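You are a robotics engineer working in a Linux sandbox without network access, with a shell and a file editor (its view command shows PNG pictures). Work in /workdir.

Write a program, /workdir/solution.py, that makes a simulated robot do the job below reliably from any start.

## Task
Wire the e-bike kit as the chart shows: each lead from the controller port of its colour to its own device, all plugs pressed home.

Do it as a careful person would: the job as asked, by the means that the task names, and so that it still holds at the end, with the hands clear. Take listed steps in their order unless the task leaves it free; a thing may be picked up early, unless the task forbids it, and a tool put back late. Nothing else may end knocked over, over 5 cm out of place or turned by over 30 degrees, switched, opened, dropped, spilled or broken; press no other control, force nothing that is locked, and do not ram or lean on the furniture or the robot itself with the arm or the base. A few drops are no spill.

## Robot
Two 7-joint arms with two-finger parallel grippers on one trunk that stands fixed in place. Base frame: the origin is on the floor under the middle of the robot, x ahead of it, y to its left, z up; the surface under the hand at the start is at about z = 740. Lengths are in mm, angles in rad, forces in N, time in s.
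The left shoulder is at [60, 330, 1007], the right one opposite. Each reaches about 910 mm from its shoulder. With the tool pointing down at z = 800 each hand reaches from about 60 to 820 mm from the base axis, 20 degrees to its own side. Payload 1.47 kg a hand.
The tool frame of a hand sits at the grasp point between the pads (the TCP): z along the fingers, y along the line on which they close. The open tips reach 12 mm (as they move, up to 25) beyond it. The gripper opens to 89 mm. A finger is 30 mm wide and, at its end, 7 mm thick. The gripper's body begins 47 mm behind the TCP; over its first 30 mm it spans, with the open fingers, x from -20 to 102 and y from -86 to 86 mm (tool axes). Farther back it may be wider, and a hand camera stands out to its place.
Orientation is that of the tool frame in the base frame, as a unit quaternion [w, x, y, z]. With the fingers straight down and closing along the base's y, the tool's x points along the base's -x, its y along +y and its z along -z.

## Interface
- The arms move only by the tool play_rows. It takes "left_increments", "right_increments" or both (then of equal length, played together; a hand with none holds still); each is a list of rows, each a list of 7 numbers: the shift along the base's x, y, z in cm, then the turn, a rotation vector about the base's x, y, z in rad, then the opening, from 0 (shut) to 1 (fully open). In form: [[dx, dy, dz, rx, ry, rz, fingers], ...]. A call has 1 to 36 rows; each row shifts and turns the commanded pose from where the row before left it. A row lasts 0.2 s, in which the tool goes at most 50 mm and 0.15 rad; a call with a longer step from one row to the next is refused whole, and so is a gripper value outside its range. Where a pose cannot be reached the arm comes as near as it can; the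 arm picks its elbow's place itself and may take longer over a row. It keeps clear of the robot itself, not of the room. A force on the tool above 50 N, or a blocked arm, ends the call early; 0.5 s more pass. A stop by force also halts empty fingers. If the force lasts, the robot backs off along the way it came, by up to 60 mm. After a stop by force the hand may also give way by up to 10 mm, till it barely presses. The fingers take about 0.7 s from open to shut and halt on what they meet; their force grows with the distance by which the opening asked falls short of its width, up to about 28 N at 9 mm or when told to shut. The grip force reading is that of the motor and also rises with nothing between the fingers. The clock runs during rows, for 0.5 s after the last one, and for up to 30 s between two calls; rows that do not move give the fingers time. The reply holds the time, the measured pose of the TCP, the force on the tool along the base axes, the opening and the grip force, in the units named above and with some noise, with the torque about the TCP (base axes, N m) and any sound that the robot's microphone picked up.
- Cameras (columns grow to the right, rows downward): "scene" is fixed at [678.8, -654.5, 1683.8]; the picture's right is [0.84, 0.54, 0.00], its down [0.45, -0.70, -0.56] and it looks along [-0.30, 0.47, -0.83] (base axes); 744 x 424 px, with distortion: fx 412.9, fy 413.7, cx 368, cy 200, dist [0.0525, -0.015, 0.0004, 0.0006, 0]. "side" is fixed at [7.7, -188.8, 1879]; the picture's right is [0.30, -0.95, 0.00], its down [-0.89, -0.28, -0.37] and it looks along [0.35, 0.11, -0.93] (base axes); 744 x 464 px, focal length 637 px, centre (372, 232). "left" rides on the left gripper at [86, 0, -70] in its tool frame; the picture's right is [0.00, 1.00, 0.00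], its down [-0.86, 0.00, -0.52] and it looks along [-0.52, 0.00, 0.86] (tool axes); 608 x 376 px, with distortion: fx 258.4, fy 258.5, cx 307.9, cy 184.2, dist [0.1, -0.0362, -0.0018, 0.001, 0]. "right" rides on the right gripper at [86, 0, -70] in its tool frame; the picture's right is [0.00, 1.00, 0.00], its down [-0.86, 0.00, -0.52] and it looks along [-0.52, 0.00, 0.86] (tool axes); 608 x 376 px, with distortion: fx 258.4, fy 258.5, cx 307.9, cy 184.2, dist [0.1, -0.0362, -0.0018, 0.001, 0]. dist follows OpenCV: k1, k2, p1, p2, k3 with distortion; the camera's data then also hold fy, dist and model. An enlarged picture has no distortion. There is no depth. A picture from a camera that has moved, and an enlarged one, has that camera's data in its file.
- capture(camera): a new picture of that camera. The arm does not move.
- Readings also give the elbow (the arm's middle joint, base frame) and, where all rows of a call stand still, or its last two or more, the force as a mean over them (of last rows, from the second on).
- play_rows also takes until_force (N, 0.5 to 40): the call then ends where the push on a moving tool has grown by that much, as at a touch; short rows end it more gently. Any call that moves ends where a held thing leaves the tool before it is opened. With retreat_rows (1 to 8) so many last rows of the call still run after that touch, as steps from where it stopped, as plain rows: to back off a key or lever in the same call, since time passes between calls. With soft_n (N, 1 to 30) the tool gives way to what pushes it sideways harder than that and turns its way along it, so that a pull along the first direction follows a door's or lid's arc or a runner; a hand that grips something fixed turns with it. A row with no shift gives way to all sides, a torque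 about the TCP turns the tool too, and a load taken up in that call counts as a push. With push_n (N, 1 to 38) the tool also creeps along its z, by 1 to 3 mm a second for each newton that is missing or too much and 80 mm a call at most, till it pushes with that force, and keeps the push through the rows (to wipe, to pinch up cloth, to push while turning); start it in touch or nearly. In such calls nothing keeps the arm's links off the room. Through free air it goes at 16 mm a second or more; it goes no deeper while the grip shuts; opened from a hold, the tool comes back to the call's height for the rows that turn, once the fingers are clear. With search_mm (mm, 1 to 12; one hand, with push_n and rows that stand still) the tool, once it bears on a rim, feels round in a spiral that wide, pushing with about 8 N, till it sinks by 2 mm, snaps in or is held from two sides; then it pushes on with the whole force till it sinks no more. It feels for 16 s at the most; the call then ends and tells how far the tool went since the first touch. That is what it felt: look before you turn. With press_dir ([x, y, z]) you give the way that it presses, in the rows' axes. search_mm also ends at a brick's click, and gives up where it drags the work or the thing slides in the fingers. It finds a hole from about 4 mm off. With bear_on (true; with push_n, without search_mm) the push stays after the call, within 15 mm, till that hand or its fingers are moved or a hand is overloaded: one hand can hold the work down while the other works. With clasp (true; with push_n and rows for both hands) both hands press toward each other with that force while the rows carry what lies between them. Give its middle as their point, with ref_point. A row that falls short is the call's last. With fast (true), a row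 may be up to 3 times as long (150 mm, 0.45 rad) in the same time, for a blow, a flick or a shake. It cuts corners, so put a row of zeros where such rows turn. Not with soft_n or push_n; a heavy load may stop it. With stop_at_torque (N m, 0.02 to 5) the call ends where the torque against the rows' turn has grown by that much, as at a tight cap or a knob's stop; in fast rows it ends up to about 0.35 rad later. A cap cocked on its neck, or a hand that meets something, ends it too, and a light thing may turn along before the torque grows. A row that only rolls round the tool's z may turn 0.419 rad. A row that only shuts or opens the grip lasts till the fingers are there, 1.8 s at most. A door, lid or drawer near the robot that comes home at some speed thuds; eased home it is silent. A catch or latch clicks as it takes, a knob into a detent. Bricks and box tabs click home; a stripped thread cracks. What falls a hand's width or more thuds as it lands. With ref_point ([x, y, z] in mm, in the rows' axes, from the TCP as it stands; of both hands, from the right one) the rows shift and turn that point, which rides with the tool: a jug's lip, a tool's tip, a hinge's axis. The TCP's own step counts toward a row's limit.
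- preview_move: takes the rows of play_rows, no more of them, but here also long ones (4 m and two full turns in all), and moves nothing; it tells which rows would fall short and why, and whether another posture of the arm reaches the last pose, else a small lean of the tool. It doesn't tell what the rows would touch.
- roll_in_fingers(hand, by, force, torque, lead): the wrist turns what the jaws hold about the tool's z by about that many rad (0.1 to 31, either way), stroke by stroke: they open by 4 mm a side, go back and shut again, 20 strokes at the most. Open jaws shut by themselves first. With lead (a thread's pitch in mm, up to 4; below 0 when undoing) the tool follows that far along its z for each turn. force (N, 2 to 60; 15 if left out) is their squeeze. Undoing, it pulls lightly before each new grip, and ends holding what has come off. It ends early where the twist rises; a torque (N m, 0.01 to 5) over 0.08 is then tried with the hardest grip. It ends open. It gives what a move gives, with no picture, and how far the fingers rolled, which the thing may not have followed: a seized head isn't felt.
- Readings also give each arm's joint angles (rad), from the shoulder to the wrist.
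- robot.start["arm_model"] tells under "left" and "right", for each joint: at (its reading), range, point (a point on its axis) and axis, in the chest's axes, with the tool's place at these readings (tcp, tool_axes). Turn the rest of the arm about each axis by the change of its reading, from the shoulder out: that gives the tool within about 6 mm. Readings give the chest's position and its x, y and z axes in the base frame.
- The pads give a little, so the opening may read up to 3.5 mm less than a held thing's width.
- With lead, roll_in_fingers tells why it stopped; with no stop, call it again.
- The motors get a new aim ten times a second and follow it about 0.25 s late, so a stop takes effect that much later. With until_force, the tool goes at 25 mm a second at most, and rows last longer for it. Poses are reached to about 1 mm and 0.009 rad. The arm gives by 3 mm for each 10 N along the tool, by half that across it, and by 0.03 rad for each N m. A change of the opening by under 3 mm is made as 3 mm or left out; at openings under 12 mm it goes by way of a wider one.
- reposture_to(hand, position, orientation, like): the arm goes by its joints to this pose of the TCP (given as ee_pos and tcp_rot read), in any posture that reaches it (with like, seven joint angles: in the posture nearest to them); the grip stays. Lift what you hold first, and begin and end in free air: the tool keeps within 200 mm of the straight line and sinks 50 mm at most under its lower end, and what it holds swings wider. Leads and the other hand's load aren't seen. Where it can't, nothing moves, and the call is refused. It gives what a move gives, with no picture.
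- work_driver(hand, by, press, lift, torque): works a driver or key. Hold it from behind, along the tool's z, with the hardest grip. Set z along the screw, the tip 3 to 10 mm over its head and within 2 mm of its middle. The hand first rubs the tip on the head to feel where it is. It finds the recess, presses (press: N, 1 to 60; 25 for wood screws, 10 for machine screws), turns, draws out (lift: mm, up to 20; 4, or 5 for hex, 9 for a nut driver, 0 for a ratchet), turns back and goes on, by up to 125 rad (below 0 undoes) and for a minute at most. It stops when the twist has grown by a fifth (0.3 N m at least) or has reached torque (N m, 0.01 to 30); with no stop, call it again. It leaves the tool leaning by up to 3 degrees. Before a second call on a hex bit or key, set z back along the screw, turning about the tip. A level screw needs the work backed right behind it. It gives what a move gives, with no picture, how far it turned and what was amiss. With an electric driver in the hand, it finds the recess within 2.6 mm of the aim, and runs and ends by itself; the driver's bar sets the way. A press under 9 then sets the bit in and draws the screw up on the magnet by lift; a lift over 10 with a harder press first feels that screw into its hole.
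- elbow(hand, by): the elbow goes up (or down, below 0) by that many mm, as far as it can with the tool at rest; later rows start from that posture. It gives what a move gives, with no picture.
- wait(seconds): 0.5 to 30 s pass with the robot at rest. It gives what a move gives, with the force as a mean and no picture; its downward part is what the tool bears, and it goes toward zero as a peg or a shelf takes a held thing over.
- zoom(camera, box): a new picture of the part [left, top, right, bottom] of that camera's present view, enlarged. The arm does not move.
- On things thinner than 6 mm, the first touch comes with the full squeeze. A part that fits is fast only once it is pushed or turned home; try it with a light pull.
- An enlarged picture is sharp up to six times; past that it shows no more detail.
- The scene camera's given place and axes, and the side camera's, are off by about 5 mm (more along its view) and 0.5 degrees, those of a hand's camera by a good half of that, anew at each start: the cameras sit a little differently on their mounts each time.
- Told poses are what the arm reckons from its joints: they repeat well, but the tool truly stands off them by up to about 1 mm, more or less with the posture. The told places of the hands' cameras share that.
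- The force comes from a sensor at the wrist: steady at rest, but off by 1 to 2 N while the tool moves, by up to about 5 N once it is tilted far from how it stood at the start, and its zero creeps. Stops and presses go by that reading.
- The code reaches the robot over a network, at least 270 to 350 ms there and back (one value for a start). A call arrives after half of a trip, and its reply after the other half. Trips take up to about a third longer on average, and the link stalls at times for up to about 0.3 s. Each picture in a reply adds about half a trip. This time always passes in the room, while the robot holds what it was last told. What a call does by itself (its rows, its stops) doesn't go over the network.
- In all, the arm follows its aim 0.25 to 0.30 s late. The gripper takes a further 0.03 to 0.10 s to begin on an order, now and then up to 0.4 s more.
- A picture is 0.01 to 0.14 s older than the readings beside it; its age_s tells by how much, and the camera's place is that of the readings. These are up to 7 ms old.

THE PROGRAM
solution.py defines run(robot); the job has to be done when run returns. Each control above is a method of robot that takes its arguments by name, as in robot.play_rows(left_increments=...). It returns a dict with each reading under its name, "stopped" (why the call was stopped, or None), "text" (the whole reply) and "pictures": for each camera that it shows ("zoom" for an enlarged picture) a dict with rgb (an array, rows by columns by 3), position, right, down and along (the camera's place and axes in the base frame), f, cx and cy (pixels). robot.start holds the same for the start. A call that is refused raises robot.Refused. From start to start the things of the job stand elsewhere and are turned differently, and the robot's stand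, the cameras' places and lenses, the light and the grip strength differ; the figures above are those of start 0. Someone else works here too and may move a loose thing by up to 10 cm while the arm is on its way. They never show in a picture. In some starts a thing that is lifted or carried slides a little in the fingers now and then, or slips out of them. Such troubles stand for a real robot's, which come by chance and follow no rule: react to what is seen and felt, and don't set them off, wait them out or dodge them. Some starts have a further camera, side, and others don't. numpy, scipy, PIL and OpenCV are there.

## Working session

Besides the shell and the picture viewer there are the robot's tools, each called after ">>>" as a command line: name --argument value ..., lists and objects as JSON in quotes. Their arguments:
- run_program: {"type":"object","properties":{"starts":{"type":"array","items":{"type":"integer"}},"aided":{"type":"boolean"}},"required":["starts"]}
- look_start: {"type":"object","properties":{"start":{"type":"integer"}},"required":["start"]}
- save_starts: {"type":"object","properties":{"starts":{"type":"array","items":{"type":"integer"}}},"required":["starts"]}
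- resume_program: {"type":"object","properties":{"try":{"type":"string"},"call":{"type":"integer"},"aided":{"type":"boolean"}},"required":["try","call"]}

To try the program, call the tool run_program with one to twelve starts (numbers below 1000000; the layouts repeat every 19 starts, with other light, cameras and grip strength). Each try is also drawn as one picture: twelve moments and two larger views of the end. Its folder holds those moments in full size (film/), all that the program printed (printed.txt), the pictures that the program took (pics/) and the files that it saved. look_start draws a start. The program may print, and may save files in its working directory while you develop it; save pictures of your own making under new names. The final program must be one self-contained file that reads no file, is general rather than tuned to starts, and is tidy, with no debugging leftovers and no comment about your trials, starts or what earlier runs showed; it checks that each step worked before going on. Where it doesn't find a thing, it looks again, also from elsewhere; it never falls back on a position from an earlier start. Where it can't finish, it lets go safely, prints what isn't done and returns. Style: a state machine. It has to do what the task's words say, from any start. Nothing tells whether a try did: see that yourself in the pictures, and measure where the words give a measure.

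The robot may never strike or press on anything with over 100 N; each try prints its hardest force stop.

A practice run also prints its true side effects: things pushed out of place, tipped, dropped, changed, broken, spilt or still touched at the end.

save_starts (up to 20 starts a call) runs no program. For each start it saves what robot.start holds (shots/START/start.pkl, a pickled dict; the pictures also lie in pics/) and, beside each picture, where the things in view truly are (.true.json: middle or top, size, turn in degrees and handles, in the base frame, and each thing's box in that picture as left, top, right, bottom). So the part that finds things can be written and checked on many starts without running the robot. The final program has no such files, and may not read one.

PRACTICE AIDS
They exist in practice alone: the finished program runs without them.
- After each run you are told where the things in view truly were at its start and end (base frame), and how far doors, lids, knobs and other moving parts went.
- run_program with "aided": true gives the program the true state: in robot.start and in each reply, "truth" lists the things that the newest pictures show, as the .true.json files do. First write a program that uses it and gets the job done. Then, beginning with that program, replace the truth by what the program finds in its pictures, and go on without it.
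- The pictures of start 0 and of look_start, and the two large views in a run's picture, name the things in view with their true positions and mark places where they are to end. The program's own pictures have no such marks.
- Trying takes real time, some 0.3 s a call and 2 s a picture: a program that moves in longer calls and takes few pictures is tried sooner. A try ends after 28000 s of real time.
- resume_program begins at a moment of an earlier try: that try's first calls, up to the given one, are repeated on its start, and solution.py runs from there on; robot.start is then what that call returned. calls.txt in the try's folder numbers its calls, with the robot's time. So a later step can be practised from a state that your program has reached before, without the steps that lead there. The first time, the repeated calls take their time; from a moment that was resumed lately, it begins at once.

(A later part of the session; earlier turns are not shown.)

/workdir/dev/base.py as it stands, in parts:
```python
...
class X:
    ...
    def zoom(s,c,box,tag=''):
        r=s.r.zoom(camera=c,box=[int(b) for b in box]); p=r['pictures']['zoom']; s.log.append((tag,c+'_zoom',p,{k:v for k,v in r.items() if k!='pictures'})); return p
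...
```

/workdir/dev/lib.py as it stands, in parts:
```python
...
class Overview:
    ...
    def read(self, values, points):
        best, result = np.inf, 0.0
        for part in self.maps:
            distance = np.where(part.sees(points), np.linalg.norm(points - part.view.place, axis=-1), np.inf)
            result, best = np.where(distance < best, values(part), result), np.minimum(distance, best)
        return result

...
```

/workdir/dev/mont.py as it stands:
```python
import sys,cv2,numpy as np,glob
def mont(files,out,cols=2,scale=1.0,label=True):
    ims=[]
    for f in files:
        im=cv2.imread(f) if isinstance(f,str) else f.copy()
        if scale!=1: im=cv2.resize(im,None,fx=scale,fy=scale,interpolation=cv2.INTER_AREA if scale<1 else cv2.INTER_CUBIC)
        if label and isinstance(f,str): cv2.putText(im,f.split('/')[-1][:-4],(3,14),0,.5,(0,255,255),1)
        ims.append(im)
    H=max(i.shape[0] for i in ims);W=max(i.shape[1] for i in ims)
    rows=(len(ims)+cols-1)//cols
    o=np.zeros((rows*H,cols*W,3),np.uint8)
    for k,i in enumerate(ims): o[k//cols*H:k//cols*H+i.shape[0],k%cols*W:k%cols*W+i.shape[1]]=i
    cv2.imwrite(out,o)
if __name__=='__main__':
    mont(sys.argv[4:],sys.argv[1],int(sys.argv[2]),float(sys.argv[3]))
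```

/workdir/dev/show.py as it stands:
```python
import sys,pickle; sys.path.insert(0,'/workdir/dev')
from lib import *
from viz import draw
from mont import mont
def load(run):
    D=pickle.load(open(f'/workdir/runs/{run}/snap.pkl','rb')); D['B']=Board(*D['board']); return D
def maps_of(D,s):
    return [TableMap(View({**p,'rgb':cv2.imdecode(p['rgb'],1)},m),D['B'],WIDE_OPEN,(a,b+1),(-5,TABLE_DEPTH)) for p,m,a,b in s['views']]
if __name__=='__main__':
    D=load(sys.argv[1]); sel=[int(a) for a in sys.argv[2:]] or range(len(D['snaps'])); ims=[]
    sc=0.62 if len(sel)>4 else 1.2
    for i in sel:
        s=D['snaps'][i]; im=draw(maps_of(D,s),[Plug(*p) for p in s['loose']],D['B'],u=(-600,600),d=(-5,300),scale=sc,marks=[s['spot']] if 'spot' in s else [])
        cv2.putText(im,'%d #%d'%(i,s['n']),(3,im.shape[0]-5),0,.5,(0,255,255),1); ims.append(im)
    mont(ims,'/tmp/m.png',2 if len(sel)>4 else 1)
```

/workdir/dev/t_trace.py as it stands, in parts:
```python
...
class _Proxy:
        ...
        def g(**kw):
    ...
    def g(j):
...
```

```bash
cd /workdir; cat > dev/sum.sh <<'E'
#!/bin/bash
# compact view of a trace
grep -n "GRASP\|TROUBLE\|gaps\|pop\|preview\|Error" runs/$1/trace.txt | awk '/GRASP/{k=$3 $4 $5; if(k==last){last="";next}; last=k} {print}' | sed 's/GRASP //; s/cable=0 //; s/roll=0.00 //; s/pitch=0.00 //; s/open=26 //; s/  */ /g' | cut -c1-${2:-150}
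E
chmod +x dev/sum.sh; for s in 2 3; do echo == $s; dev/sum.sh 013_start$s 420; done
```

```text
== 2
27: right orange port=orange spot=(-99,125,7.0) yaw=103 like=0.97
57: right orange port=horn spot=(-286,120,7.0) yaw=-72 like=0.96
87: right yellow port=throttle spot=(48,217,7.0) yaw=-98 like=0.98
117: right yellow port=yellow spot=(-70,229,7.0) yaw=103 like=0.98
147: right blue port=blue spot=(-119,189,7.0) yaw=88 like=0.95
177: right blue port=None cable=40 spot=(-342,203,2.0) yaw=-110 open=20 like=0.93
205: right blue port=pedal sensor spot=(-344,182,7.0) yaw=-88 like=0.98
235: right purple port=purple spot=(-18,267,7.0) yaw=95 like=0.96
265: right purple port=tail lamp spot=(-295,229,7.0) yaw=-110 like=0.96
294: left red port=red spot=(187,120,7.0) yaw=-81 like=0.99
324: left red port=battery spot=(385,193,7.0) yaw=99 pitch=-0.16 like=0.98
354: left white port=headlamp spot=(491,81,7.0) yaw=100 pitch=-0.08 like=0.88
384: left white port=None cable=40 spot=(72,70,2.0) yaw=1 open=20 like=0.95
412: left white port=white spot=(59,174,7.0) yaw=-21 like=0.90
441: TROUBLE choose -> LOOK
459: TROUBLE choose -> LOOK
477: TROUBLE choose -> INSPECT
487: gaps {'headlamp': [0.95, -0.52, -0.71, -0.01], 'battery': [0.97, -0.38, -1.65, 0.03], 'yellow': [0.9, 0.99, -0.31, -0.01], 'white': [0.9, 1.66, -3.6, 0.0], 'blue': [0.98, 0.99, -1.97, 0.01], 'red': [0.95, 1.08, -2.29, -0.01], 'purple': [0.98, 1.0, -2.18, -0.01], 'orange': [0.93, 0.38, -0.91, -0.02], 'throttle': [0.86, 0.29, -0.75, -0.05], 'horn': [0.93, 0.7, -1.59, -0.01], 'pedal sensor': [0.98, 1.18, -1.62, -0.
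== 3
27: right blue port=blue spot=(-97,211,7.0) yaw=93 like=0.97
57: right blue port=pedal sensor spot=(-406,209,7.0) yaw=-95 like=0.99
87: right yellow port=throttle spot=(83,73,7.0) yaw=-75 open=21 like=0.98
117: right yellow port=yellow spot=(-59,206,7.0) yaw=103 like=0.98
146: left white port=headlamp spot=(365,86,7.0) yaw=98 pitch=-0.08 like=0.90
175: right white port=white spot=(-10,36,7.0) yaw=-23 like=0.92
179: TROUBLE aim -> LET_GO
195: TROUBLE aim -> LET_GO
207: right white port=None cable=40 spot=(4,66,2.0) yaw=-30 open=20 like=0.93
236: left white port=white spot=(49,175,7.0) yaw=-38 like=0.95
266: left red port=red spot=(41,252,7.0) yaw=-90 like=0.99
296: left red port=battery spot=(350,255,7.0) yaw=116 pitch=-0.16 like=0.97
325: right green port=green spot=(-412,82,7.0) yaw=-96 open=21 like=0.99
355: right purple port=purple spot=(-167,213,7.0) yaw=98 like=0.95
385: right purple port=tail lamp spot=(-311,206,7.0) yaw=-102 like=0.97
415: right orange port=orange spot=(-15,120,7.0) yaw=89 like=0.99
445: right orange port=horn spot=(-288,145,7.0) yaw=-80 like=0.97
474: TROUBLE choose -> LOOK
492: TROUBLE choose -> LOOK
510: TROUBLE choose -> INSPECT
519: gaps {'battery': [0.97, 0.01, -0.8, 0.01], 'headlamp': [0.96, -0.17, -0.08, 0.0], 'purple': [0.99, -0.6, -1.6, 0.01], 'green': [0.79, -1.04, -1.4, -0.01], 'blue': [0.98, -0.69, -1.42, 0.02], 'yellow': [0.9, -0.41, -0.74, 0.02], 'white': [0.85, 0.26, -2.3, 0.01], 'orange': [0.96, -0.77, -0.74, 0.02], 'red': [0.97, -0.76, -1.51, -0.0], 'pedal sensor': [0.98, -0.61, -0.65, -0.01], 'tail lamp': [0.98, -0.6, -0.81, 0
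```

```bash
cd /workdir; grep -c . runs/013_start2/trace.txt; grep "loose" runs/013_start2/trace.txt | cut -c1-300 | sed -n '1p;13,20p'; grep "loose" runs/013_start3/trace.txt | cut -c1-300 | sed -n '11,20p'; python3 dev/show.py 013_start2 0 14; cp /tmp/m.png /tmp/m2.png;  python3 dev/show.py 013_start3 11 12 16
```

```text
489
   loose r(181,119)/-81/0.99 r(536,182)/102/0.98 w(135,31)/-83/0.95 w(497,81)/99/0.88 g(-356,37)/-90/0.99 g(1,39)/91/0.98 o(-442,51)/-79/0.98 o(-93,126)/103/0.97 p(-369,232)/-87/0.97 p(-13,268)/95/0.96 y(396,175)/85/0.95 y(42,218)/-97/0.97 b(-473,216)/-96/0.98 b(-113,188)/88/0.95
   loose w(79,31)/12/0.95 g(-356,37)/-90/0.98 g(1,39)/90/0.97
   loose w(57,168)/-21/0.90 g(-356,37)/-90/0.97 g(1,39)/90/0.97
   loose g(-356,37)/-90/0.97 g(1,39)/90/0.97
   loose g(-356,37)/-90/0.98 g(2,39)/90/0.97
   loose g(-356,37)/-90/0.98 g(1,39)/90/0.97
   loose r(355,257)/116/0.97 g(-418,82)/-96/0.99 g(-60,55)/86/0.98 o(-8,119)/91/0.98 o(-367,121)/-92/0.94 p(-521,177)/-86/0.98 p(-161,213)/98/0.95
   loose g(-418,82)/-96/0.99 g(-60,55)/86/0.98 o(-8,119)/91/0.98 o(-367,121)/-92/0.94 p(-521,177)/-86/0.99 p(-161,213)/97/0.96
   loose g(25,20)/-89/0.80 o(-7,119)/89/0.99 o(-368,121)/-92/0.95 p(-521,178)/-86/0.98 p(-161,213)/98/0.95
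   loose g(23,20)/94/0.91 o(-8,120)/89/0.99 o(-368,121)/-91/0.94 p(-316,207)/-102/0.97
   loose g(23,20)/94/0.90 o(-9,120)/89/0.99 o(-368,122)/-92/0.93
   loose g(-94,63)/5/0.51C o(-294,144)/-80/0.97
   loose g(-52,65)/-170/0.60C
   loose g(-57,8)/-97/0.77C
   loose g(-57,8)/-97/0.77C
```

View /tmp/m2.png

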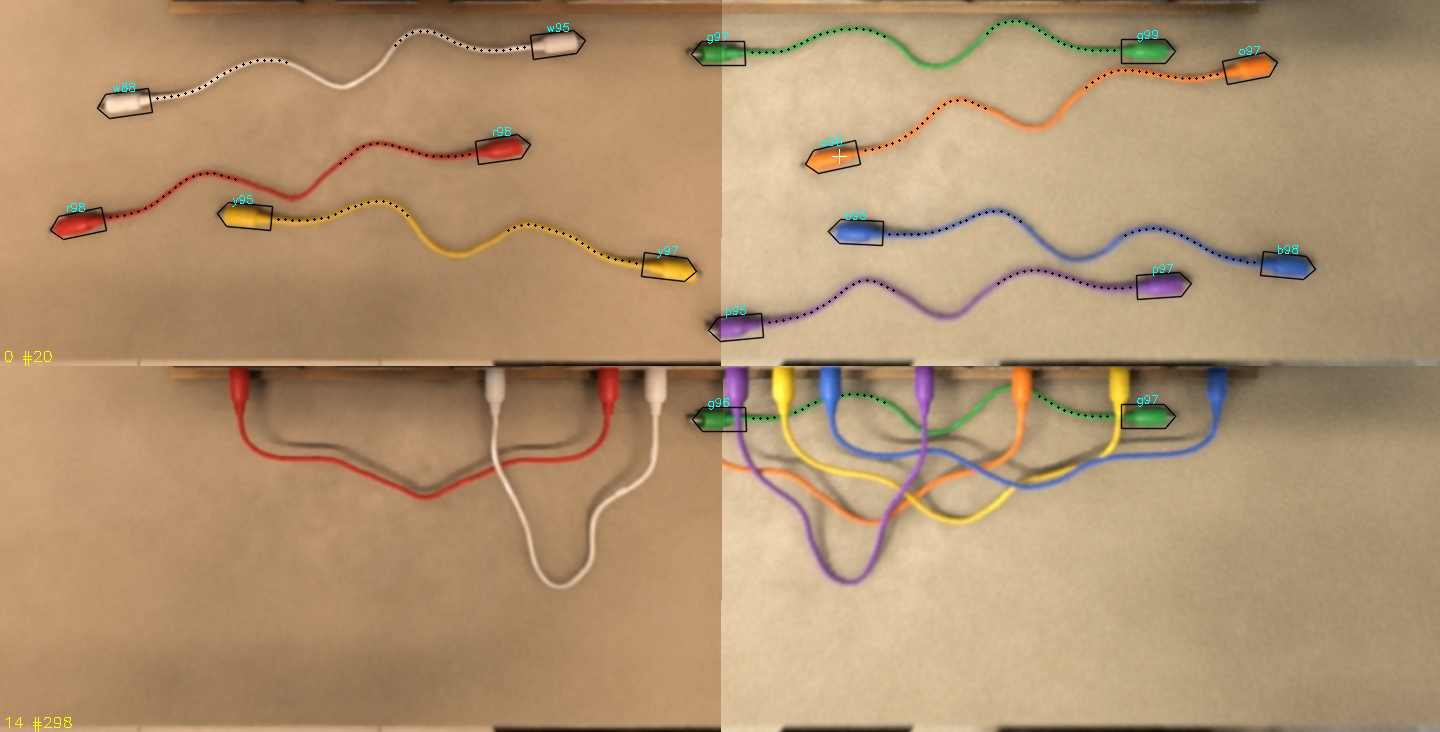

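View /tmp/m.png

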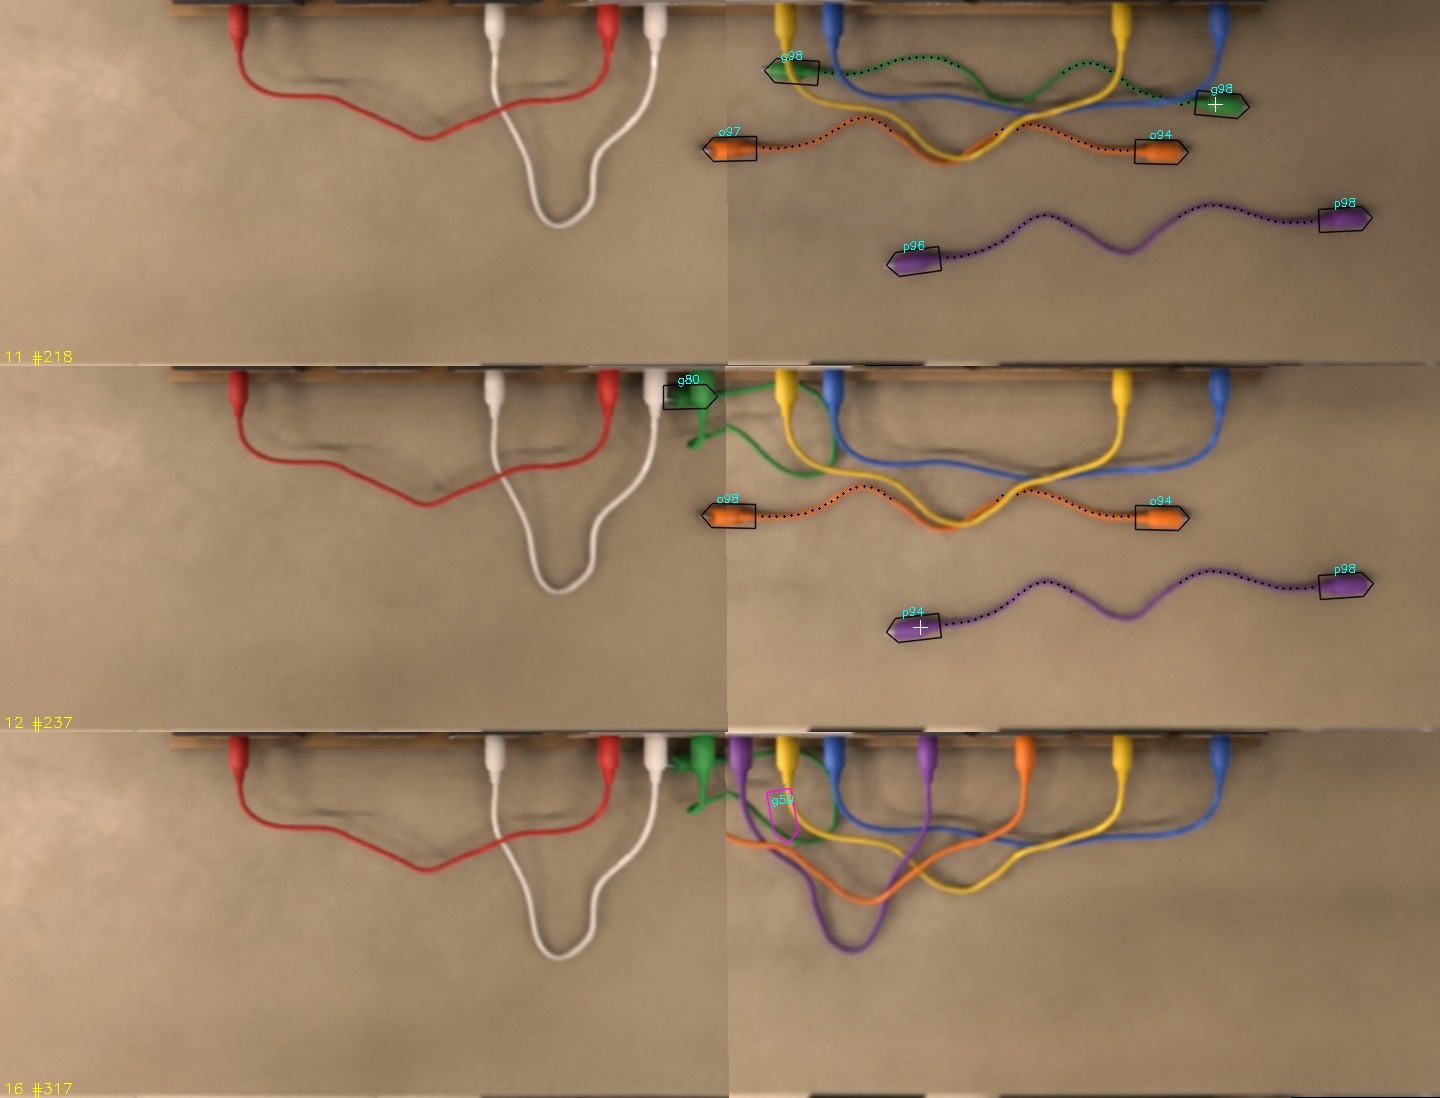

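```bash
cd /workdir; for s in 0 4 9; do echo == $s; dev/sum.sh 013_start$s 110; done; python3 dev/show.py 013_start9
```

```text
== 0
28: left green port=display spot=(-69,101,7.0) yaw=91 like=0.98
58: left green port=green spot=(4,189,7.0) yaw=-92 like=0.98
88: left red port=red spot=(73,258,7.0) yaw=-92 like=0.98
118: left red port=battery spot=(356,245,7.0) yaw=114 pitch=-0.16 like=0.98
147: right blue port=blue spot=(-147,175,7.0) yaw=103 like=0.98
177: right blue port=pedal sensor spot=(-397,144,7.0) yaw=-81 like=0.99
207: right yellow port=throttle spot=(139,150,7.0) yaw=-88 like=0.94
237: right yellow port=yellow spot=(-59,215,7.0) yaw=104 like=0.95
266: left white port=headlamp spot=(-12,59,7.0) yaw=-90 open=21 roll=0.08 pitch=-0.08 like=0.94
297: right orange port=horn spot=(-515,41,7.0) yaw=-89 like=0.97
326: left orange port=None cable=130 spot=(-163,148,2.0) yaw=197 open=20 like=0.96
355: right orange port=orange spot=(-206,155,7.0) yaw=56 open=21 like=0.96
385: right purple port=purple spot=(-23,261,7.0) yaw=97 like=0.97
415: right purple port=tail lamp spot=(-295,231,7.0) yaw=-109 like=0.98
444: TROUBLE choose -> LOOK
462: left white port=None cable=64 spot=(371,99,2.0) yaw=51 open=20 like=0.94
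490: left white port=white spot=(210,176,7.0) yaw=46 like=0.89
520: gaps {'display': [0.99, -0.63, -2.09, 0.01], 'headlamp': [0.97, -1.08, -0.66, -0.02], 'battery': [0.97, -
== 4
29: left white port=headlamp spot=(480,43,7.0) yaw=91 pitch=-0.08 like=0.85
58: right blue port=pedal sensor spot=(-403,193,7.0) yaw=-95 like=0.98
88: right blue port=blue spot=(-118,175,7.0) yaw=93 like=0.98
118: right yellow port=throttle spot=(-32,110,7.0) yaw=-104 like=0.97
148: right white port=None cable=40 spot=(-71,107,2.0) yaw=-77 open=20 like=0.90
166: #120 t342 r n7 uf=6.0 -> (72,200,65.3) F[0.1, -0.4, 0.0] w4.3 j7 1.26 HEARD pop 
181: gaps {'headlamp': [0.97, -1.01, -1.37, -0.01], 'blue': [0.98, 1.22, -0.79, 0.02], 'pedal sensor': [0.98, 
190: left white port=white spot=(31,197,7.0) yaw=-91 like=0.85
219: right yellow port=yellow spot=(116,104,7.0) yaw=142 open=21 like=0.95
250: left red port=red spot=(154,208,7.0) yaw=-103 like=0.97
280: left red port=battery spot=(392,167,7.0) yaw=93 pitch=-0.16 like=0.97
324: TROUBLE push -> LAY_DOWN
340: left red port=battery spot=(386,176,7.0) yaw=40 pitch=-0.16 like=0.94
369: right green port=green spot=(-388,103,7.0) yaw=-103 like=0.98
399: right orange port=horn spot=(-468,136,7.0) yaw=-110 like=0.96
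429: left green port=None cable=136 spot=(-78,74,2.0) yaw=196 open=20 like=0.89
439: TROUBLE take -> LET_GO
453: right orange port=None cable=40 spot=(-125,116,2.0) yaw=30 open=20 like=0.92
481: right green port=None cable=142 spot=(-74,90,2.0) yaw=12 open=20 like=0.88
509: right green port=None cable=52 spot=(-8,95,2.0) yaw=4 open=20 like=0.77
536: left green port=display spot=(200,207,7.0) yaw=64 like=0.92
565: right orange port=orange spot=(-55,172,7.0) yaw=48 like=0.99
595: right purple port=purple spot=(-143,222,7.0) yaw=95 like=0.96
625: right purple port=tail lamp spot=(-299,218,7.0) yaw=-111 like=0.98
656: gaps {'battery': [0.96, -0.64, -3.46, 0.01], 'headlamp': [0.97, -0.92, -1.43, -0.02], 'display': [0.98, -
== 9
27: right blue port=blue spot=(-70,175,7.0) yaw=89 like=0.98
57: right blue port=pedal sensor spot=(-388,187,7.0) yaw=-99 like=0.99
86: left red port=red spot=(144,190,7.0) yaw=-102 like=0.98
116: left red port=battery spot=(397,159,7.0) yaw=87 pitch=-0.16 like=0.97
160: TROUBLE push -> LAY_DOWN
176: left red port=battery spot=(386,181,7.0) yaw=40 pitch=-0.16 like=0.92
206: left white port=white spot=(-26,86,7.0) yaw=-96 like=0.94
236: left white port=headlamp spot=(332,63,7.0) yaw=63 open=20 roll=-0.15 pitch=-0.08 like=0.83
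240: TROUBLE aim -> LET_GO
256: TROUBLE aim -> LET_GO
268: left white port=None cable=160 spot=(200,135,2.0) yaw=39 open=20 like=0.82
296: left white port=headlamp spot=(173,124,7.0) yaw=64 pitch=-0.08 like=0.92
340: TROUBLE push -> LAY_DOWN
355: right orange port=orange spot=(-106,131,7.0) yaw=90 like=0.98
385: right orange port=horn spot=(-287,168,7.0) yaw=-94 like=0.96
415: right purple port=purple spot=(2,237,7.0) yaw=92 like=0.95
446: left purple port=tail lamp spot=(-302,218,7.0) yaw=-108 like=0.96
476: left yellow port=yellow spot=(405,110,7.0) yaw=89 like=0.98
506: left yellow port=None cable=82 spot=(-2,101,2.0) yaw=199 open=20 like=0.94
535: right yellow port=throttle spot=(60,151,7.0) yaw=56 like=0.98
565: right green port=green spot=(-451,78,7.0) yaw=-89 like=0.99
594: left white port=None cable=112 spot=(-185,101,2.0) yaw=273 open=20 like=0.89
604: TROUBLE take -> LET_GO
618: right white port=None cable=112 spot=(-101,122,2.0) yaw=114 open=20 like=0.74
629: TROUBLE take -> LET_GO
641: left white port=headlamp spot=(-191,97,7.0) yaw=-85 open=21 pitch=-0.08 like=0.72
645: TROUBLE aim -> LET_GO
657: left white port=None cable=58 spot=(-142,106,2.0) yaw=-45 open=20 like=0.69
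668: TROUBLE take -> LET_GO
681: left white port=None spot=(-190,97,7.0) yaw=-82 open=21 like=0.73
685: TROUBLE aim -> LET_GO
701: TROUBLE aim -> LET_GO
713: left white port=None cable=130 spot=(-75,117,2.0) yaw=-126 open=20 like=0.70
724: TROUBLE take -> LET_GO
737: TROUBLE choose -> LOOK
755: TROUBLE choose -> LOOK
773: TROUBLE choose -> INSPECT
782: gaps {'battery': [0.95, 0.77, -2.07, 0.02], 'red': [0.98, 1.66, -2.72, -0.03], 'yellow': [0.88, -0.24, -2
```

```bash
cd /workdir; sed -n 128,160p runs/013_start9/trace.txt | cut -c1-135; sed -n 306,340p runs/013_start9/trace.txt | cut -c1-135; sed -n 160,168p runs/013_start4/trace.txt | cut -c1-135; grep gaps runs/013_start4/trace.txt | head -1
```

```text
   held [ 5.8 -0.  21.8]
== CARRY #88
     #89 t230 l n20 uf=6.0 -> (392,40,56.8) F[0.3, 0.0, 0.2] w14.0 j7 -0.14  
== PUSH #89
     #90 t231 l n1 uf=8.0 -> (392,40,56.8) F[0.2, 0.0, 0.3] w14.0 j7 -0.14  
     #91 t235 l n25 uf=20.0 -> (392,25,54.7) F[1.6, 0.4, -3.5] w14.0 j7 -0.04  STOP stopped in row 17 (left hand): the force on the too
     #92 t239 l n22 uf=31.0 -> (392,17,53.4) F[-2.2, -0.4, -0.6] w14.0 j7 -0.01  STOP stopped in row 17 (left hand): the force on the t
     #93 t241 l n5 uf=None -> (392,40,55.3) F[0.3, -0.1, 0.1] w14.0 j7 -0.11  
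     #94 t242 l n1 uf=8.0 -> (392,40,59.8) F[0.1, -0.1, 0.3] w14.0 j7 -0.14  
     #95 t247 l n25 uf=20.0 -> (392,21,58.7) F[0.1, -0.2, 0.2] w14.0 j7 -0.04  STOP stopped in row 20 (left hand): the force on the too
     #96 t251 l n20 uf=31.0 -> (392,17,52.9) F[-1.8, 0.5, 0.9] w14.0 j7 0.01  STOP stopped in row 16 (left hand): the force on the tool
     #97 t253 l n5 uf=None -> (392,39,59.2) F[0.6, -0.2, 0.5] w14.0 j7 -0.12  
     #98 t254 l n2 uf=8.0 -> (392,40,53.9) F[0.3, 0.0, -0.1] w14.0 j7 -0.09  
     #99 t260 l n25 uf=20.0 -> (393,18,53.0) F[-0.3, -0.4, 0.2] w14.0 j7 0.01  STOP stopped in row 22 (left hand): the force on the too
     #100 t262 l n18 uf=31.0 -> (393,18,53.1) F[-3.3, 0.2, 1.7] w14.0 j7 0.02  STOP stopped in row 10 (left hand): the force on the too
     #101 t264 l n5 uf=None -> (392,40,53.8) F[0.6, 0.0, 0.6] w14.0 j7 -0.09  
     #102 t265 l n1 uf=8.0 -> (396,39,57.0) F[0.5, -0.1, 0.2] w14.0 j7 -0.09  
     #103 t271 l n25 uf=20.0 -> (396,18,56.4) F[-0.4, 0.3, 0.6] w14.0 j7 -0.00  STOP stopped in row 23 (left hand): the force on the to
     #104 t274 l n18 uf=31.0 -> (395,17,55.4) F[-1.4, 0.3, 0.5] w14.0 j7 0.01  STOP stopped in row 10 (left hand): the force on the too
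     #105 t275 l n5 uf=None -> (396,39,56.1) F[0.6, -0.2, 0.1] w14.0 j7 -0.07  
     #106 t277 l n2 uf=8.0 -> (389,40,57.3) F[0.6, 0.3, 0.2] w14.0 j7 -0.08  
     #107 t282 l n25 uf=20.0 -> (389,17,56.3) F[-2.2, 0.2, 0.6] w14.0 j7 0.02  STOP stopped in row 22 (left hand): the force on the too
     #108 t285 l n18 uf=31.0 -> (389,17,55.8) F[-1.6, 0.3, 0.2] w14.0 j7 0.03  STOP stopped in row 10 (left hand): the force on the too
     #109 t286 l n5 uf=None -> (390,39,56.9) F[0.3, 0.3, 0.1] w14.0 j7 -0.06  
     #110 t288 l n2 uf=8.0 -> (392,40,62.2) F[0.5, -0.2, 0.2] w14.0 j7 -0.09  
     #111 t293 l n25 uf=20.0 -> (392,18,61.9) F[-0.7, -0.3, 0.0] w14.0 j7 -0.01  STOP stopped in row 22 (left hand): the force on the t
     #112 t296 l n18 uf=31.0 -> (392,17,61.6) F[-3.4, 0.3, 2.6] w14.0 j7 0.01  STOP stopped in row 10 (left hand): the force on the too
     #113 t298 l n5 uf=None -> (392,40,62.2) F[0.1, 0.0, 0.4] w14.0 j7 -0.09  
     #114 t299 l n3 uf=8.0 -> (393,40,50.1) F[0.5, 0.1, 0.3] w14.0 j7 -0.04  
     #115 t304 l n25 uf=20.0 -> (393,17,49.5) F[-0.9, -0.3, 0.7] w14.0 j7 0.05  STOP stopped in row 22 (left hand): the force on the to
     #116 t308 l n18 uf=31.0 -> (393,17,49.3) F[-2.7, -0.3, 2.0] w14.0 j7 0.06  STOP stopped in row 11 (left hand): the force on the to
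     #117 t309 l n5 uf=None -> (392,39,50.2) F[0.6, -0.1, 0.3] w14.0 j7 -0.02  
   TROUBLE push -> LAY_DOWN
     #216 t540 l n1 uf=None -> (171,127,27.3) F[0.4, -0.2, 0.4] w25.5 j7 1.76  
     #217 t541 l n1 uf=None -> (171,127,27.3) F[0.5, -0.2, 0.4] w14.3 j7 1.76  
   held [ 6.4  0.  20.9]
== CARRY #217
     #218 t549 l n16 uf=6.0 -> (196,38,56.2) F[0.1, -0.1, 0.4] w14.3 j7 0.57  
== PUSH #218
     #219 t550 l n1 uf=8.0 -> (195,39,56.1) F[0.5, 0.0, 0.4] w14.3 j7 0.56  
     #220 t555 l n25 uf=20.0 -> (195,23,53.2) F[1.7, -0.5, -3.5] w14.0 j7 0.60  STOP stopped in row 19 (left hand): the force on the to
     #221 t559 l n22 uf=31.0 -> (195,15,52.4) F[-1.1, 0.5, 0.1] w14.0 j7 0.61  STOP stopped in row 17 (left hand): the force on the too
     #222 t561 l n5 uf=None -> (196,38,55.6) F[0.4, 0.1, 0.3] w14.0 j7 0.57  
     #223 t562 l n1 uf=8.0 -> (195,39,59.4) F[0.2, -0.3, 0.2] w14.0 j7 0.56  
     #224 t567 l n26 uf=20.0 -> (195,20,58.4) F[-0.6, -0.1, 0.1] w14.0 j7 0.59  STOP stopped in row 20 (left hand): the force on the to
     #225 t571 l n20 uf=31.0 -> (195,15,53.6) F[-2.6, 0.3, 2.1] w14.0 j7 0.62  STOP stopped in row 15 (left hand): the force on the too
     #226 t572 l n5 uf=None -> (195,39,58.3) F[0.1, -0.1, 0.4] w14.0 j7 0.56  
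     #227 t574 l n1 uf=8.0 -> (195,38,53.6) F[0.2, -0.2, 0.5] w14.0 j7 0.59  
     #228 t579 l n25 uf=20.0 -> (195,15,53.0) F[-0.6, -0.8, 0.4] w14.0 j7 0.62  STOP stopped in row 23 (left hand): the force on the to
     #229 t582 l n17 uf=31.0 -> (195,15,52.6) F[-2.3, -1.2, 0.9] w14.0 j7 0.63  STOP stopped in row 9 (left hand): the force on the too
     #230 t583 l n5 uf=None -> (196,38,53.5) F[0.2, -0.2, 0.4] w14.0 j7 0.59  
     #231 t584 l n1 uf=8.0 -> (198,38,56.5) F[0.0, -0.6, 0.3] w14.0 j7 0.57  
     #232 t590 l n25 uf=20.0 -> (197,15,53.3) F[-0.8, -0.5, 0.0] w14.0 j7 0.62  STOP stopped in row 24 (left hand): the force on the to
     #233 t592 l n17 uf=31.0 -> (198,15,53.0) F[-1.4, -0.5, 0.0] w14.0 j7 0.62  STOP stopped in row 8 (left hand): the force on the too
     #234 t594 l n5 uf=None -> (198,39,55.3) F[0.3, 0.1, 0.1] w14.0 j7 0.58  
     #235 t596 l n2 uf=8.0 -> (193,38,56.8) F[0.3, -0.2, 0.0] w14.0 j7 0.59  
     #236 t601 l n25 uf=20.0 -> (192,15,56.1) F[-0.7, -0.5, 0.4] w14.0 j7 0.63  STOP stopped in row 22 (left hand): the force on the to
     #237 t604 l n17 uf=31.0 -> (192,15,55.6) F[-2.9, -0.4, 0.7] w14.0 j7 0.63  STOP stopped in row 11 (left hand): the force on the to
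     #238 t606 l n5 uf=None -> (193,38,55.7) F[0.3, -0.1, 0.4] w14.0 j7 0.60  
     #239 t607 l n2 uf=8.0 -> (195,38,62.5) F[0.1, -0.4, 0.4] w14.0 j7 0.57  
     #240 t612 l n25 uf=20.0 -> (194,15,62.0) F[-1.9, -0.1, 1.3] w14.0 j7 0.61  STOP stopped in row 22 (left hand): the force on the to
     #241 t615 l n17 uf=31.0 -> (194,15,61.7) F[-3.4, 0.4, 2.0] w14.0 j7 0.61  STOP stopped in row 10 (left hand): the force on the too
     #242 t617 l n5 uf=None -> (196,38,61.6) F[0.2, -0.2, 0.1] w14.0 j7 0.57  
     #243 t618 l n3 uf=8.0 -> (195,38,50.4) F[0.2, -0.5, 0.3] w14.0 j7 0.61  
     #244 t624 l n25 uf=20.0 -> (195,15,50.1) F[-0.6, 0.1, 0.2] w14.0 j7 0.65  STOP stopped in row 22 (left hand): the force on the too
     #245 t626 l n17 uf=31.0 -> (194,15,49.1) F[-0.8, -0.1, 0.9] w14.0 j7 0.65  STOP stopped in row 7 (left hand): the force on the too
     #246 t628 l n5 uf=None -> (196,38,49.7) F[-0.2, -0.2, 0.2] w14.0 j7 0.61  
   TROUBLE push -> LAY_DOWN
   held [39.3 -0.  18.7]
== LAY_DOWN #110
     #112 t314 r n7 uf=6.0 -> (-25,123,64.8) F[0.9, -2.8, -0.3] w4.8 j7 1.02  STOP stopped in row 4 (right hand): the force on the tool
     #114 t320 r n7 uf=6.0 -> (-23,126,65.6) F[1.1, -3.2, -0.3] w4.8 j7 1.02  STOP stopped in row 5 (right hand): the force on the tool
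     #116 t325 r n7 uf=6.0 -> (-23,115,65.2) F[0.7, -3.0, -0.5] w4.8 j7 1.01  STOP stopped in row 5 (right hand): the held thing left t
     #118 t332 r n6 uf=6.0 -> (-23,135,65.6) F[0.9, -3.0, -0.6] w4.8 j7 1.03  STOP stopped in row 5 (right hand): the force on the tool
     #120 t342 r n7 uf=6.0 -> (72,200,65.3) F[0.1, -0.4, 0.0] w4.3 j7 1.26 HEARD pop 
     #121 t345 r n10 uf=4.0 -> (71,199,27.8) F[0.0, 0.3, 1.2] w4.8 j7 1.25  
== LET_GO #121
   gaps {'headlamp': [0.97, -1.01, -1.37, -0.01], 'blue': [0.98, 1.22, -0.79, 0.02], 'pedal sensor': [0.98, 2.03, 0.02, -0.05], 'throttle': [0.17, -0.11, -0.15, -0.01]}
```

```bash
cd /workdir; cat > /tmp/b.py <<'E'
import re,glob
for f in sorted(glob.glob('runs/013_*/trace.txt')):
    L=open(f).read().split('\n'); g=None
    for i,l in enumerate(L):
        if 'GRASP' in l: g=l
        if 'held [' in l: held=l; shut=L[i-1]; 
        if l.startswith('== PUSH'):
            if 'pitch=0.00' in g and 'snap' in L[i+2]: 
                print('   v',g.split()[1][0],re.search('port=(\S+)',g)[1],re.search(r'\(.*?\)',L[i+1])[0],re.search(r'\(.*?\] w\S+',L[i+2])[0]) if f.endswith(('start9/trace.txt','start4/trace.txt')) else 0
                continue
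            print(f[9:15],g.split()[1][0],re.search('port=(\S+)',g)[1],re.search('roll=(\S+)',g)[1],held.strip(),re.search(r'\(.*?\)',shut)[0],re.search(r'\(.*?\)',L[i+1])[0],re.search(r'\(.*?\] w\S+',L[i+2])[0],'snap' in L[i+2], 'snap' in L[i+3])
E
python3 /tmp/b.py
```

```text
start0 l battery 0.00 held [ 6.   0.  22.3] (354,246,28.1) (392,40,57.0) (392,22,57.0) F[-2.1, 1.1, 1.4] w14.4 True False
start0 l headlamp 0.08 held [ 5.8  0.  22.2] (-7,62,28.6) (195,39,57.6) (195,22,56.2) F[-0.9, 0.1, 0.5] w14.4 True False
start1 l headlamp 0.00 held [ 5.9 -0.  20.9] (360,141,27.3) (195,38,55.9) (195,21,55.3) F[-0.8, 0.6, -1.1] w14.0 True False
start1 l battery 0.00 held [ 5.3 -0.  22.3] (367,224,28.1) (393,39,57.4) (392,22,57.1) F[-0.5, 0.4, -0.4] w14.4 True False
start2 l battery 0.00 held [ 6.2 -0.  22.5] (381,193,28.2) (391,41,56.8) (392,24,57.1) F[-2.8, 2.1, 0.8] w14.4 True False
start2 l headlamp 0.00 held [ 5.7  0.  20.5] (486,80,27.0) (195,38,55.8) (195,22,55.0) F[-2.3, 1.9, 0.0] w14.4 True False
start3 l headlamp 0.00 held [ 6.2 -0.  20.1] (361,83,26.6) (196,38,56.0) (195,21,55.2) F[-2.3, -0.2, -0.6] w14.4 True False
start3 l battery 0.00 held [ 5.6 -0.  22.7] (349,252,28.5) (392,39,57.9) (392,22,57.4) F[-3.0, -1.0, 0.7] w14.4 True False
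start4 l headlamp 0.00 held [ 6.4 -0.  20.8] (476,43,27.2) (195,40,55.5) (194,20,55.7) F[-0.9, 0.1, 0.0] w14.4 True False
   v r pedal (-405,37,55.9) (-405,21,54.7) F[-1.4, 0.2, -0.5] w14.4
   v r blue (-108,36,56.0) (-107,20,54.1) F[-0.3, 0.1, -0.6] w13.9
   v r throttle (-330,36,54.9) (-330,20,53.8) F[-0.7, 0.2, -0.7] w13.9
   v l white (72,38,55.6) (71,22,54.2) F[-0.9, -0.2, -1.3] w13.9
   v r yellow (-72,35,58.0) (-71,21,54.6) F[1.3, 0.7, -1.6] w13.9
   v l red (108,37,54.7) (107,19,54.1) F[-1.0, 0.2, -1.0] w13.9
start4 l battery 0.00 held [ 5.9 -0.  22.3] (390,168,28.0) (392,40,56.9) (391,24,55.6) F[-0.6, -1.5, -1.2] w14.4 False False
start4 l battery 0.00 held [ 6.3  0.  21.9] (385,180,27.6) (393,39,56.9) (391,20,56.5) F[-2.4, -0.7, 1.3] w14.4 True False
   v r green (36,36,54.2) (36,21,53.5) F[0.1, 1.2, -1.4] w14.4
   v r horn (-255,37,54.3) (-254,21,53.7) F[-0.7, 2.0, 0.4] w14.4
   v l display (286,37,54.8) (284,18,53.5) F[-0.1, 0.2, -0.5] w13.9
   v r orange (-0,34,55.6) (-1,19,56.1) F[-0.1, 0.6, 0.3] w13.9
   v r purple (-36,35,56.4) (-37,20,56.0) F[0.1, 0.7, -1.4] w14.4
   v r tail (-180,36,56.4) (-181,21,56.0) F[-2.6, -0.7, 0.6] w13.9
   v r blue (-109,38,55.4) (-108,16,53.7) F[-1.3, 1.0, -2.2] w14.0
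   v r pedal (-406,36,55.6) (-405,16,54.3) F[-3.2, 1.2, 1.7] w14.0
   v l red (108,37,54.7) (108,19,53.8) F[-0.7, 0.1, 0.4] w14.3
start9 l battery 0.00 held [ 5.8 -0.  21.8] (393,161,27.6) (392,40,56.8) (392,25,54.7) F[1.6, 0.4, -3.5] w14.0 False False
start9 l battery 0.00 held [ 5.5  0.  22.4] (384,185,28.3) (392,40,56.6) (392,21,55.3) F[1.0, 0.1, -3.0] w14.0 True False
   v l white (73,37,55.2) (72,20,53.6) F[0.5, -0.7, -3.1] w14.0
start9 l headlamp 0.00 held [ 6.4  0.  20.9] (171,127,27.3) (195,39,56.1) (195,23,53.2) F[1.7, -0.5, -3.5] w14.0 False False
   v r orange (-1,37,54.7) (0,18,54.5) F[-1.2, 0.6, 0.1] w14.3
   v r horn (-255,36,55.5) (-255,16,54.5) F[-0.1, 0.3, -2.5] w14.0
   v r purple (-36,38,55.8) (-36,17,54.5) F[-1.4, -0.3, -0.2] w14.3
   v l tail (-180,36,54.8) (-180,18,55.0) F[-1.2, 0.1, 0.5] w14.0
   v l yellow (-72,36,55.8) (-72,17,54.9) F[-1.4, 0.1, 0.2] w14.3
   v r throttle (-331,37,55.7) (-330,17,54.2) F[-3.6, 0.8, 1.7] w14.0
   v r green (35,38,55.9) (36,17,54.8) F[-1.0, 0.7, -0.2] w14.3/tmp/b.py:9: SyntaxWarning: invalid escape sequence '\S'
  print('   v',g.split()[1][0],re.search('port=(\S+)',g)[1],re.search(r'\(.*?\)',L[i+1])[0],re.search(r'\(.*?\] w\S+',L[i+2])[0]) if f.endswith(('start9/trace.txt','start4/trace.txt')) else 0
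/tmp/b.py:11: SyntaxWarning: invalid escape sequence '\S'
  print(f[9:15],g.split()[1][0],re.search('port=(\S+)',g)[1],re.search('roll=(\S+)',g)[1],held.strip(),re.search(r'\(.*?\)',shut)[0],re.search(r'\(.*?\)',L[i+1])[0],re.search(r'\(.*?\] w\S+',L[i+2])[0],'snap' in L[i+2], 'snap' in L[i+3])
/tmp/b.py:11: SyntaxWarning: invalid escape sequence '\S'
  print(f[9:15],g.split()[1][0],re.search('port=(\S+)',g)[1],re.search('roll=(\S+)',g)[1],held.strip(),re.search(r'\(.*?\)',shut)[0],re.search(r'\(.*?\)',L[i+1])[0],re.search(r'\(.*?\] w\S+',L[i+2])[0],'snap' in L[i+2], 'snap' in L[i+3])
```

```bash
cd /workdir
cat > solution.py <<'E'
import numpy as np
from scipy.spatial.transform import Rotation as R
def show(tag,r):
    w,x,y,z=r['left_tcp_rot']; a=R.from_quat([x,y,z,w]).as_matrix()
    print(tag,r['left_ee_pos'],np.round(a[:,2],3),r['left_contact_force'],r['left_moment'],r['left_grip_width'],r['left_grasp_force'],r.get('heard') or '',(r['stopped'] or '')[:40])
def run(robot):
    show('s',robot.start)
    show('in',robot.play_rows(left_increments=[[.2,0,0,0,0,0,0]]*5))
    for i in range(11):
        r=robot.play_rows(left_increments=[[.2,0,0,0,0,0,0]]); show(12+2*i,r)
        if i in(3,10): robot.zoom(camera='left',box=[208,110,408,234])
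        if r['stopped']: break
E
```

```text
(no output)
```

>>> resume_program --try "013_start9" --call 90

```text
start 9: the program ran to its end; ended at 246 s after 14 calls; force stops 0; side effects: eb red lead b is still touched; picture: runs/014_start9/film.png
truly, at the start (base frame, mm): red lead middle [329.0, 382.0, 743.0]; red plug middle [289.0, 205.0, 747.0], turned 169.0 degrees; red plug middle [355.0, 563.0, 747.0], turned -10.0 degrees; green lead middle [401.0, -209.0, 743.0]; green plug middle [387.0, -27.0, 747.0], turned 3.0 degrees; green plug middle [402.0, -390.0, 747.0], turned -178.0 degrees; white lead middle [414.0, 217.0, 743.0]; white plug middle [395.0, 36.0, 747.0], turned 176.0 degrees; white plug middle [419.0, 399.0, 747.0], turned -3.0 degrees; purple lead middle [258.0, -103.0, 743.0]; purple plug middle [242.0, 78.0, 747.0], turned 3.0 degrees; purple plug middle [258.0, -285.0, 747.0], turned -178.0 degrees; orange lead middle [354.0, -209.0, 743.0]; orange plug middle [349.0, -28.0, 747.0], turned 0.0 degrees; orange plug middle [345.0, -391.0, 747.0], turned 179.0 degrees; yellow lead middle [377.0, 300.0, 743.0]
truly, at the end (base frame, mm): red lead middle [409.0, 319.0, 760.0]; red plug middle [472.0, 178.0, 775.0], turned -121.0 degrees; red plug middle [468.0, 462.0, 773.0], turned -56.0 degrees; green lead middle [401.0, -209.0, 743.0]; green plug middle [387.0, -27.0, 747.0], turned 3.0 degrees; green plug middle [402.0, -390.0, 747.0], turned -178.0 degrees; white lead middle [414.0, 217.0, 743.0]; white plug middle [395.0, 36.0, 747.0], turned 176.0 degrees; white plug middle [419.0, 399.0, 747.0], turned -3.0 degrees; purple lead middle [258.0, -103.0, 743.0]; purple plug middle [242.0, 78.0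, 747.0], turned 3.0 degrees; purple plug middle [258.0, -285.0, 747.0], turned -178.0 degrees; orange lead middle [354.0, -209.0, 743.0]; orange plug middle [349.0, -28.0, 747.0], turned 0.0 degrees; orange plug middle [345.0, -391.0, 747.0], turned 179.0 degrees; yellow lead middle [377.0, 300.0, 743.0]
s [444.0, 462.1, 796.8] [ 0.159  0.004 -0.987] [0.2, 0.0, 0.3] [-0.01, 0.01, 0.02] 14.0 27.8  
in [453.5, 462.2, 796.5] [ 0.159  0.004 -0.987] [-1.3, -1.3, 1.4] [0.0, 0.06, -0.03] 14.0 27.9  
12 [455.2, 462.1, 796.4] [ 0.157  0.002 -0.988] [-4.4, -1.8, 2.7] [-0.01, 0.11, -0.03] 14.0 27.7  
14 [455.7, 462.0, 796.5] [ 0.157  0.002 -0.988] [-8.6, -1.1, 5.1] [-0.01, 0.1, -0.01] 14.0 28.0  
16 [457.2, 462.1, 796.3] [ 0.156  0.002 -0.988] [-9.8, -1.6, 5.6] [-0.02, 0.09, -0.04] 14.0 27.8  
18 [458.0, 462.1, 796.2] [ 0.154  0.002 -0.988] [-13.0, -1.5, 7.3] [-0.03, 0.08, -0.02] 14.0 28.3  
20 [458.7, 462.0, 795.5] [ 0.146 -0.006 -0.989] [-14.8, -1.3, 5.8] [-0.04, 0.14, -0.04] 14.0 28.0  
22 [459.0, 462.0, 795.2] [ 0.144 -0.004 -0.99 ] [-17.5, -0.6, 7.4] [-0.06, 0.2, -0.03] 14.0 28.1  
24 [459.6, 462.1, 794.7] [ 0.14  -0.006 -0.99 ] [-20.1, -1.6, 7.1] [-0.05, 0.28, -0.04] 14.0 27.8  
26 [460.4, 462.0, 794.3] [ 0.136 -0.004 -0.991] [-22.5, -0.6, 7.7] [-0.05, 0.33, -0.04] 14.0 28.3  
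28 [462.2, 462.0, 793.5] [ 0.134 -0.004 -0.991] [-21.9, -0.8, 6.1] [-0.01, 0.39, -0.06] 14.0 27.4  
30 [462.8, 462.1, 792.9] [ 0.132 -0.006 -0.991] [-22.9, -0.8, 6.1] [-0.02, 0.42, -0.02] 14.0 28.3  
32 [464.2, 462.1, 792.7] [ 0.13  -0.006 -0.992] [-23.7, -1.4, 4.8] [-0.05, 0.5, -0.04] 14.0 28.2
```

```bash
cd /workdir; ls runs/014_start9/pics runs/014_start9/film; python3 - <<'E'
import sys,glob,cv2; sys.path.insert(0,'dev')
from mont import mont
f=sorted(glob.glob('runs/014_start9/pics/*zoom*.png'))[-2:]
mont([cv2.imread(x) for x in f],'/tmp/m.png',2)
E
```

```text
runs/014_start9/film:
00_0s.png
01_19s.png
02_41s.png
03_56s.png
04_72s.png
05_96s.png
06_110s.png
07_134s.png
08_158s.png
09_193s.png
10_214s.png
11_246s.png

runs/014_start9/pics:
125_zoom.json
125_zoom.png
134_zoom.json
134_zoom.png
```

View /tmp/m.png

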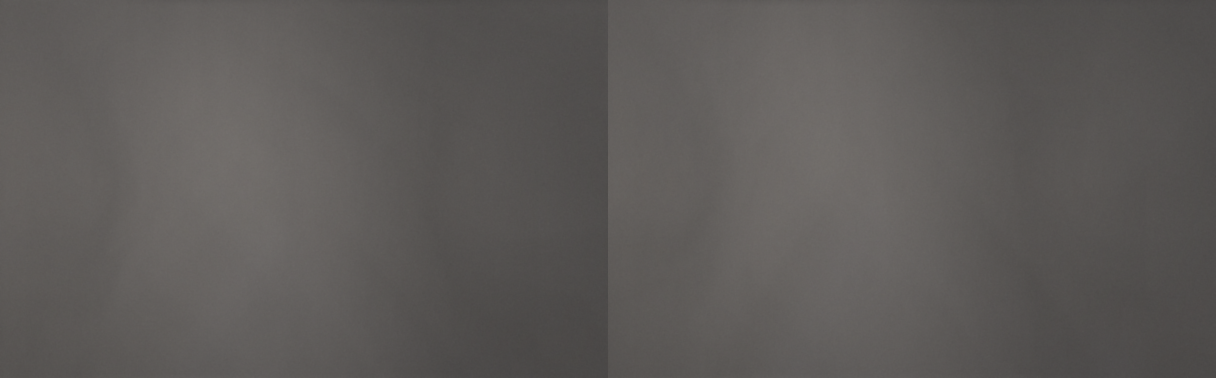

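```bash
cd /workdir; cat > /tmp/head.py <<'E'
import numpy as np
from scipy.spatial.transform import Rotation as R
def show(tag,r):
    w,x,y,z=r['left_tcp_rot']; a=R.from_quat([x,y,z,w]).as_matrix()
    print(tag,r['left_ee_pos'],np.round(a[:2,2],3),r['left_contact_force'],r['left_moment'][1],r['left_grip_width'],r.get('heard') or '',(r['stopped'] or '')[:60]); return r
E
cat /tmp/head.py - > solution.py <<'E'
def run(robot):
    r=show('in',robot.play_rows(left_increments=[[.2,0,0,0,0,0,0]]*5))
    up=0
    for i in range(11):
        F=r['left_contact_force']; dz=0.03*F[2]+0.04; up+=dz
        r=show('%d %.1f'%(12+2*i,up*10),robot.play_rows(left_increments=[[.2,0.02*F[1],dz,0,0,0,0]]))
        if r['stopped'] or r.get('heard'): break
E
```

```text
(no output)
```

>>> resume_program --try "013_start9" --call 90

```text
start 9: the program ran to its end; ended at 240 s after 8 calls; force stops 0; side effects: eb red lead b is still touched; picture: runs/015_start9/film.png
truly, at the start (base frame, mm): red lead middle [329.0, 382.0, 743.0]; red plug middle [289.0, 205.0, 747.0], turned 169.0 degrees; red plug middle [355.0, 563.0, 747.0], turned -10.0 degrees; green lead middle [401.0, -209.0, 743.0]; green plug middle [387.0, -27.0, 747.0], turned 3.0 degrees; green plug middle [402.0, -390.0, 747.0], turned -178.0 degrees; white lead middle [414.0, 217.0, 743.0]; white plug middle [395.0, 36.0, 747.0], turned 176.0 degrees; white plug middle [419.0, 399.0, 747.0], turned -3.0 degrees; purple lead middle [258.0, -103.0, 743.0]; purple plug middle [242.0, 78.0, 747.0], turned 3.0 degrees; purple plug middle [258.0, -285.0, 747.0], turned -178.0 degrees; orange lead middle [354.0, -209.0, 743.0]; orange plug middle [349.0, -28.0, 747.0], turned 0.0 degrees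; orange plug middle [345.0, -391.0, 747.0], turned 179.0 degrees; yellow lead middle [377.0, 300.0, 743.0]
truly, at the end (base frame, mm): red lead middle [410.0, 320.0, 765.0]; red plug middle [472.0, 178.0, 775.0], turned -122.0 degrees; red plug middle [472.0, 462.0, 776.0], turned -92.0 degrees; green lead middle [401.0, -209.0, 743.0]; green plug middle [387.0, -27.0, 747.0], turned 3.0 degrees; green plug middle [402.0, -390.0, 747.0], turned -178.0 degrees; white lead middle [414.0, 217.0, 743.0]; white plug middle [395.0, 36.0, 747.0], turned 176.0 degrees; white plug middle [419.0, 399.0, 747.0], turned -3.0 degrees; purple lead middle [258.0, -103.0, 743.0]; purple plug middle [242.0, 78.0, 747.0], turned 3.0 degrees; purple plug middle [258.0, -285.0, 747.0], turned -178.0 degrees; orange lead middle [354.0, -209.0, 743.0]; orange plug middle [349.0, -28.0, 747.0], turned 0.0 degrees; orange plug middle [345.0, -391.0, 747.0], turned 179.0 degrees; yellow lead middle [377.0, 300.0, 743.0]
in [453.5, 462.2, 796.5] [0.159 0.004] [-1.3, -1.3, 1.4] 0.06 14.0  
12 0.8 [454.7, 462.1, 796.6] [0.156 0.002] [-3.2, -1.5, -0.5] 0.19 14.0  
14 1.1 [455.7, 462.0, 796.4] [0.154 0.002] [-5.6, -0.7, 0.2] 0.16 14.0  
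16 1.5 [456.8, 462.0, 796.7] [ 0.15  -0.002] [-5.9, 0.6, -1.9] 0.24 14.0  
18 1.4 [457.6, 462.0, 796.6] [ 0.152 -0.004] [-10.8, -0.4, 3.6] 0.16 14.0  
20 2.8 [457.8, 461.9, 796.8] [ 0.144 -0.002] [-11.1, 0.6, -0.3] 0.28 14.0  
22 3.1 [459.1, 461.8, 796.9] [ 0.142 -0.004] [-15.2, 0.0, 2.1] 0.31 14.0  
24 4.2 [462.7, 462.0, 797.1] [ 0.142 -0.002] [-8.8, 0.0, -5.0] 0.32 14.0 snap
```

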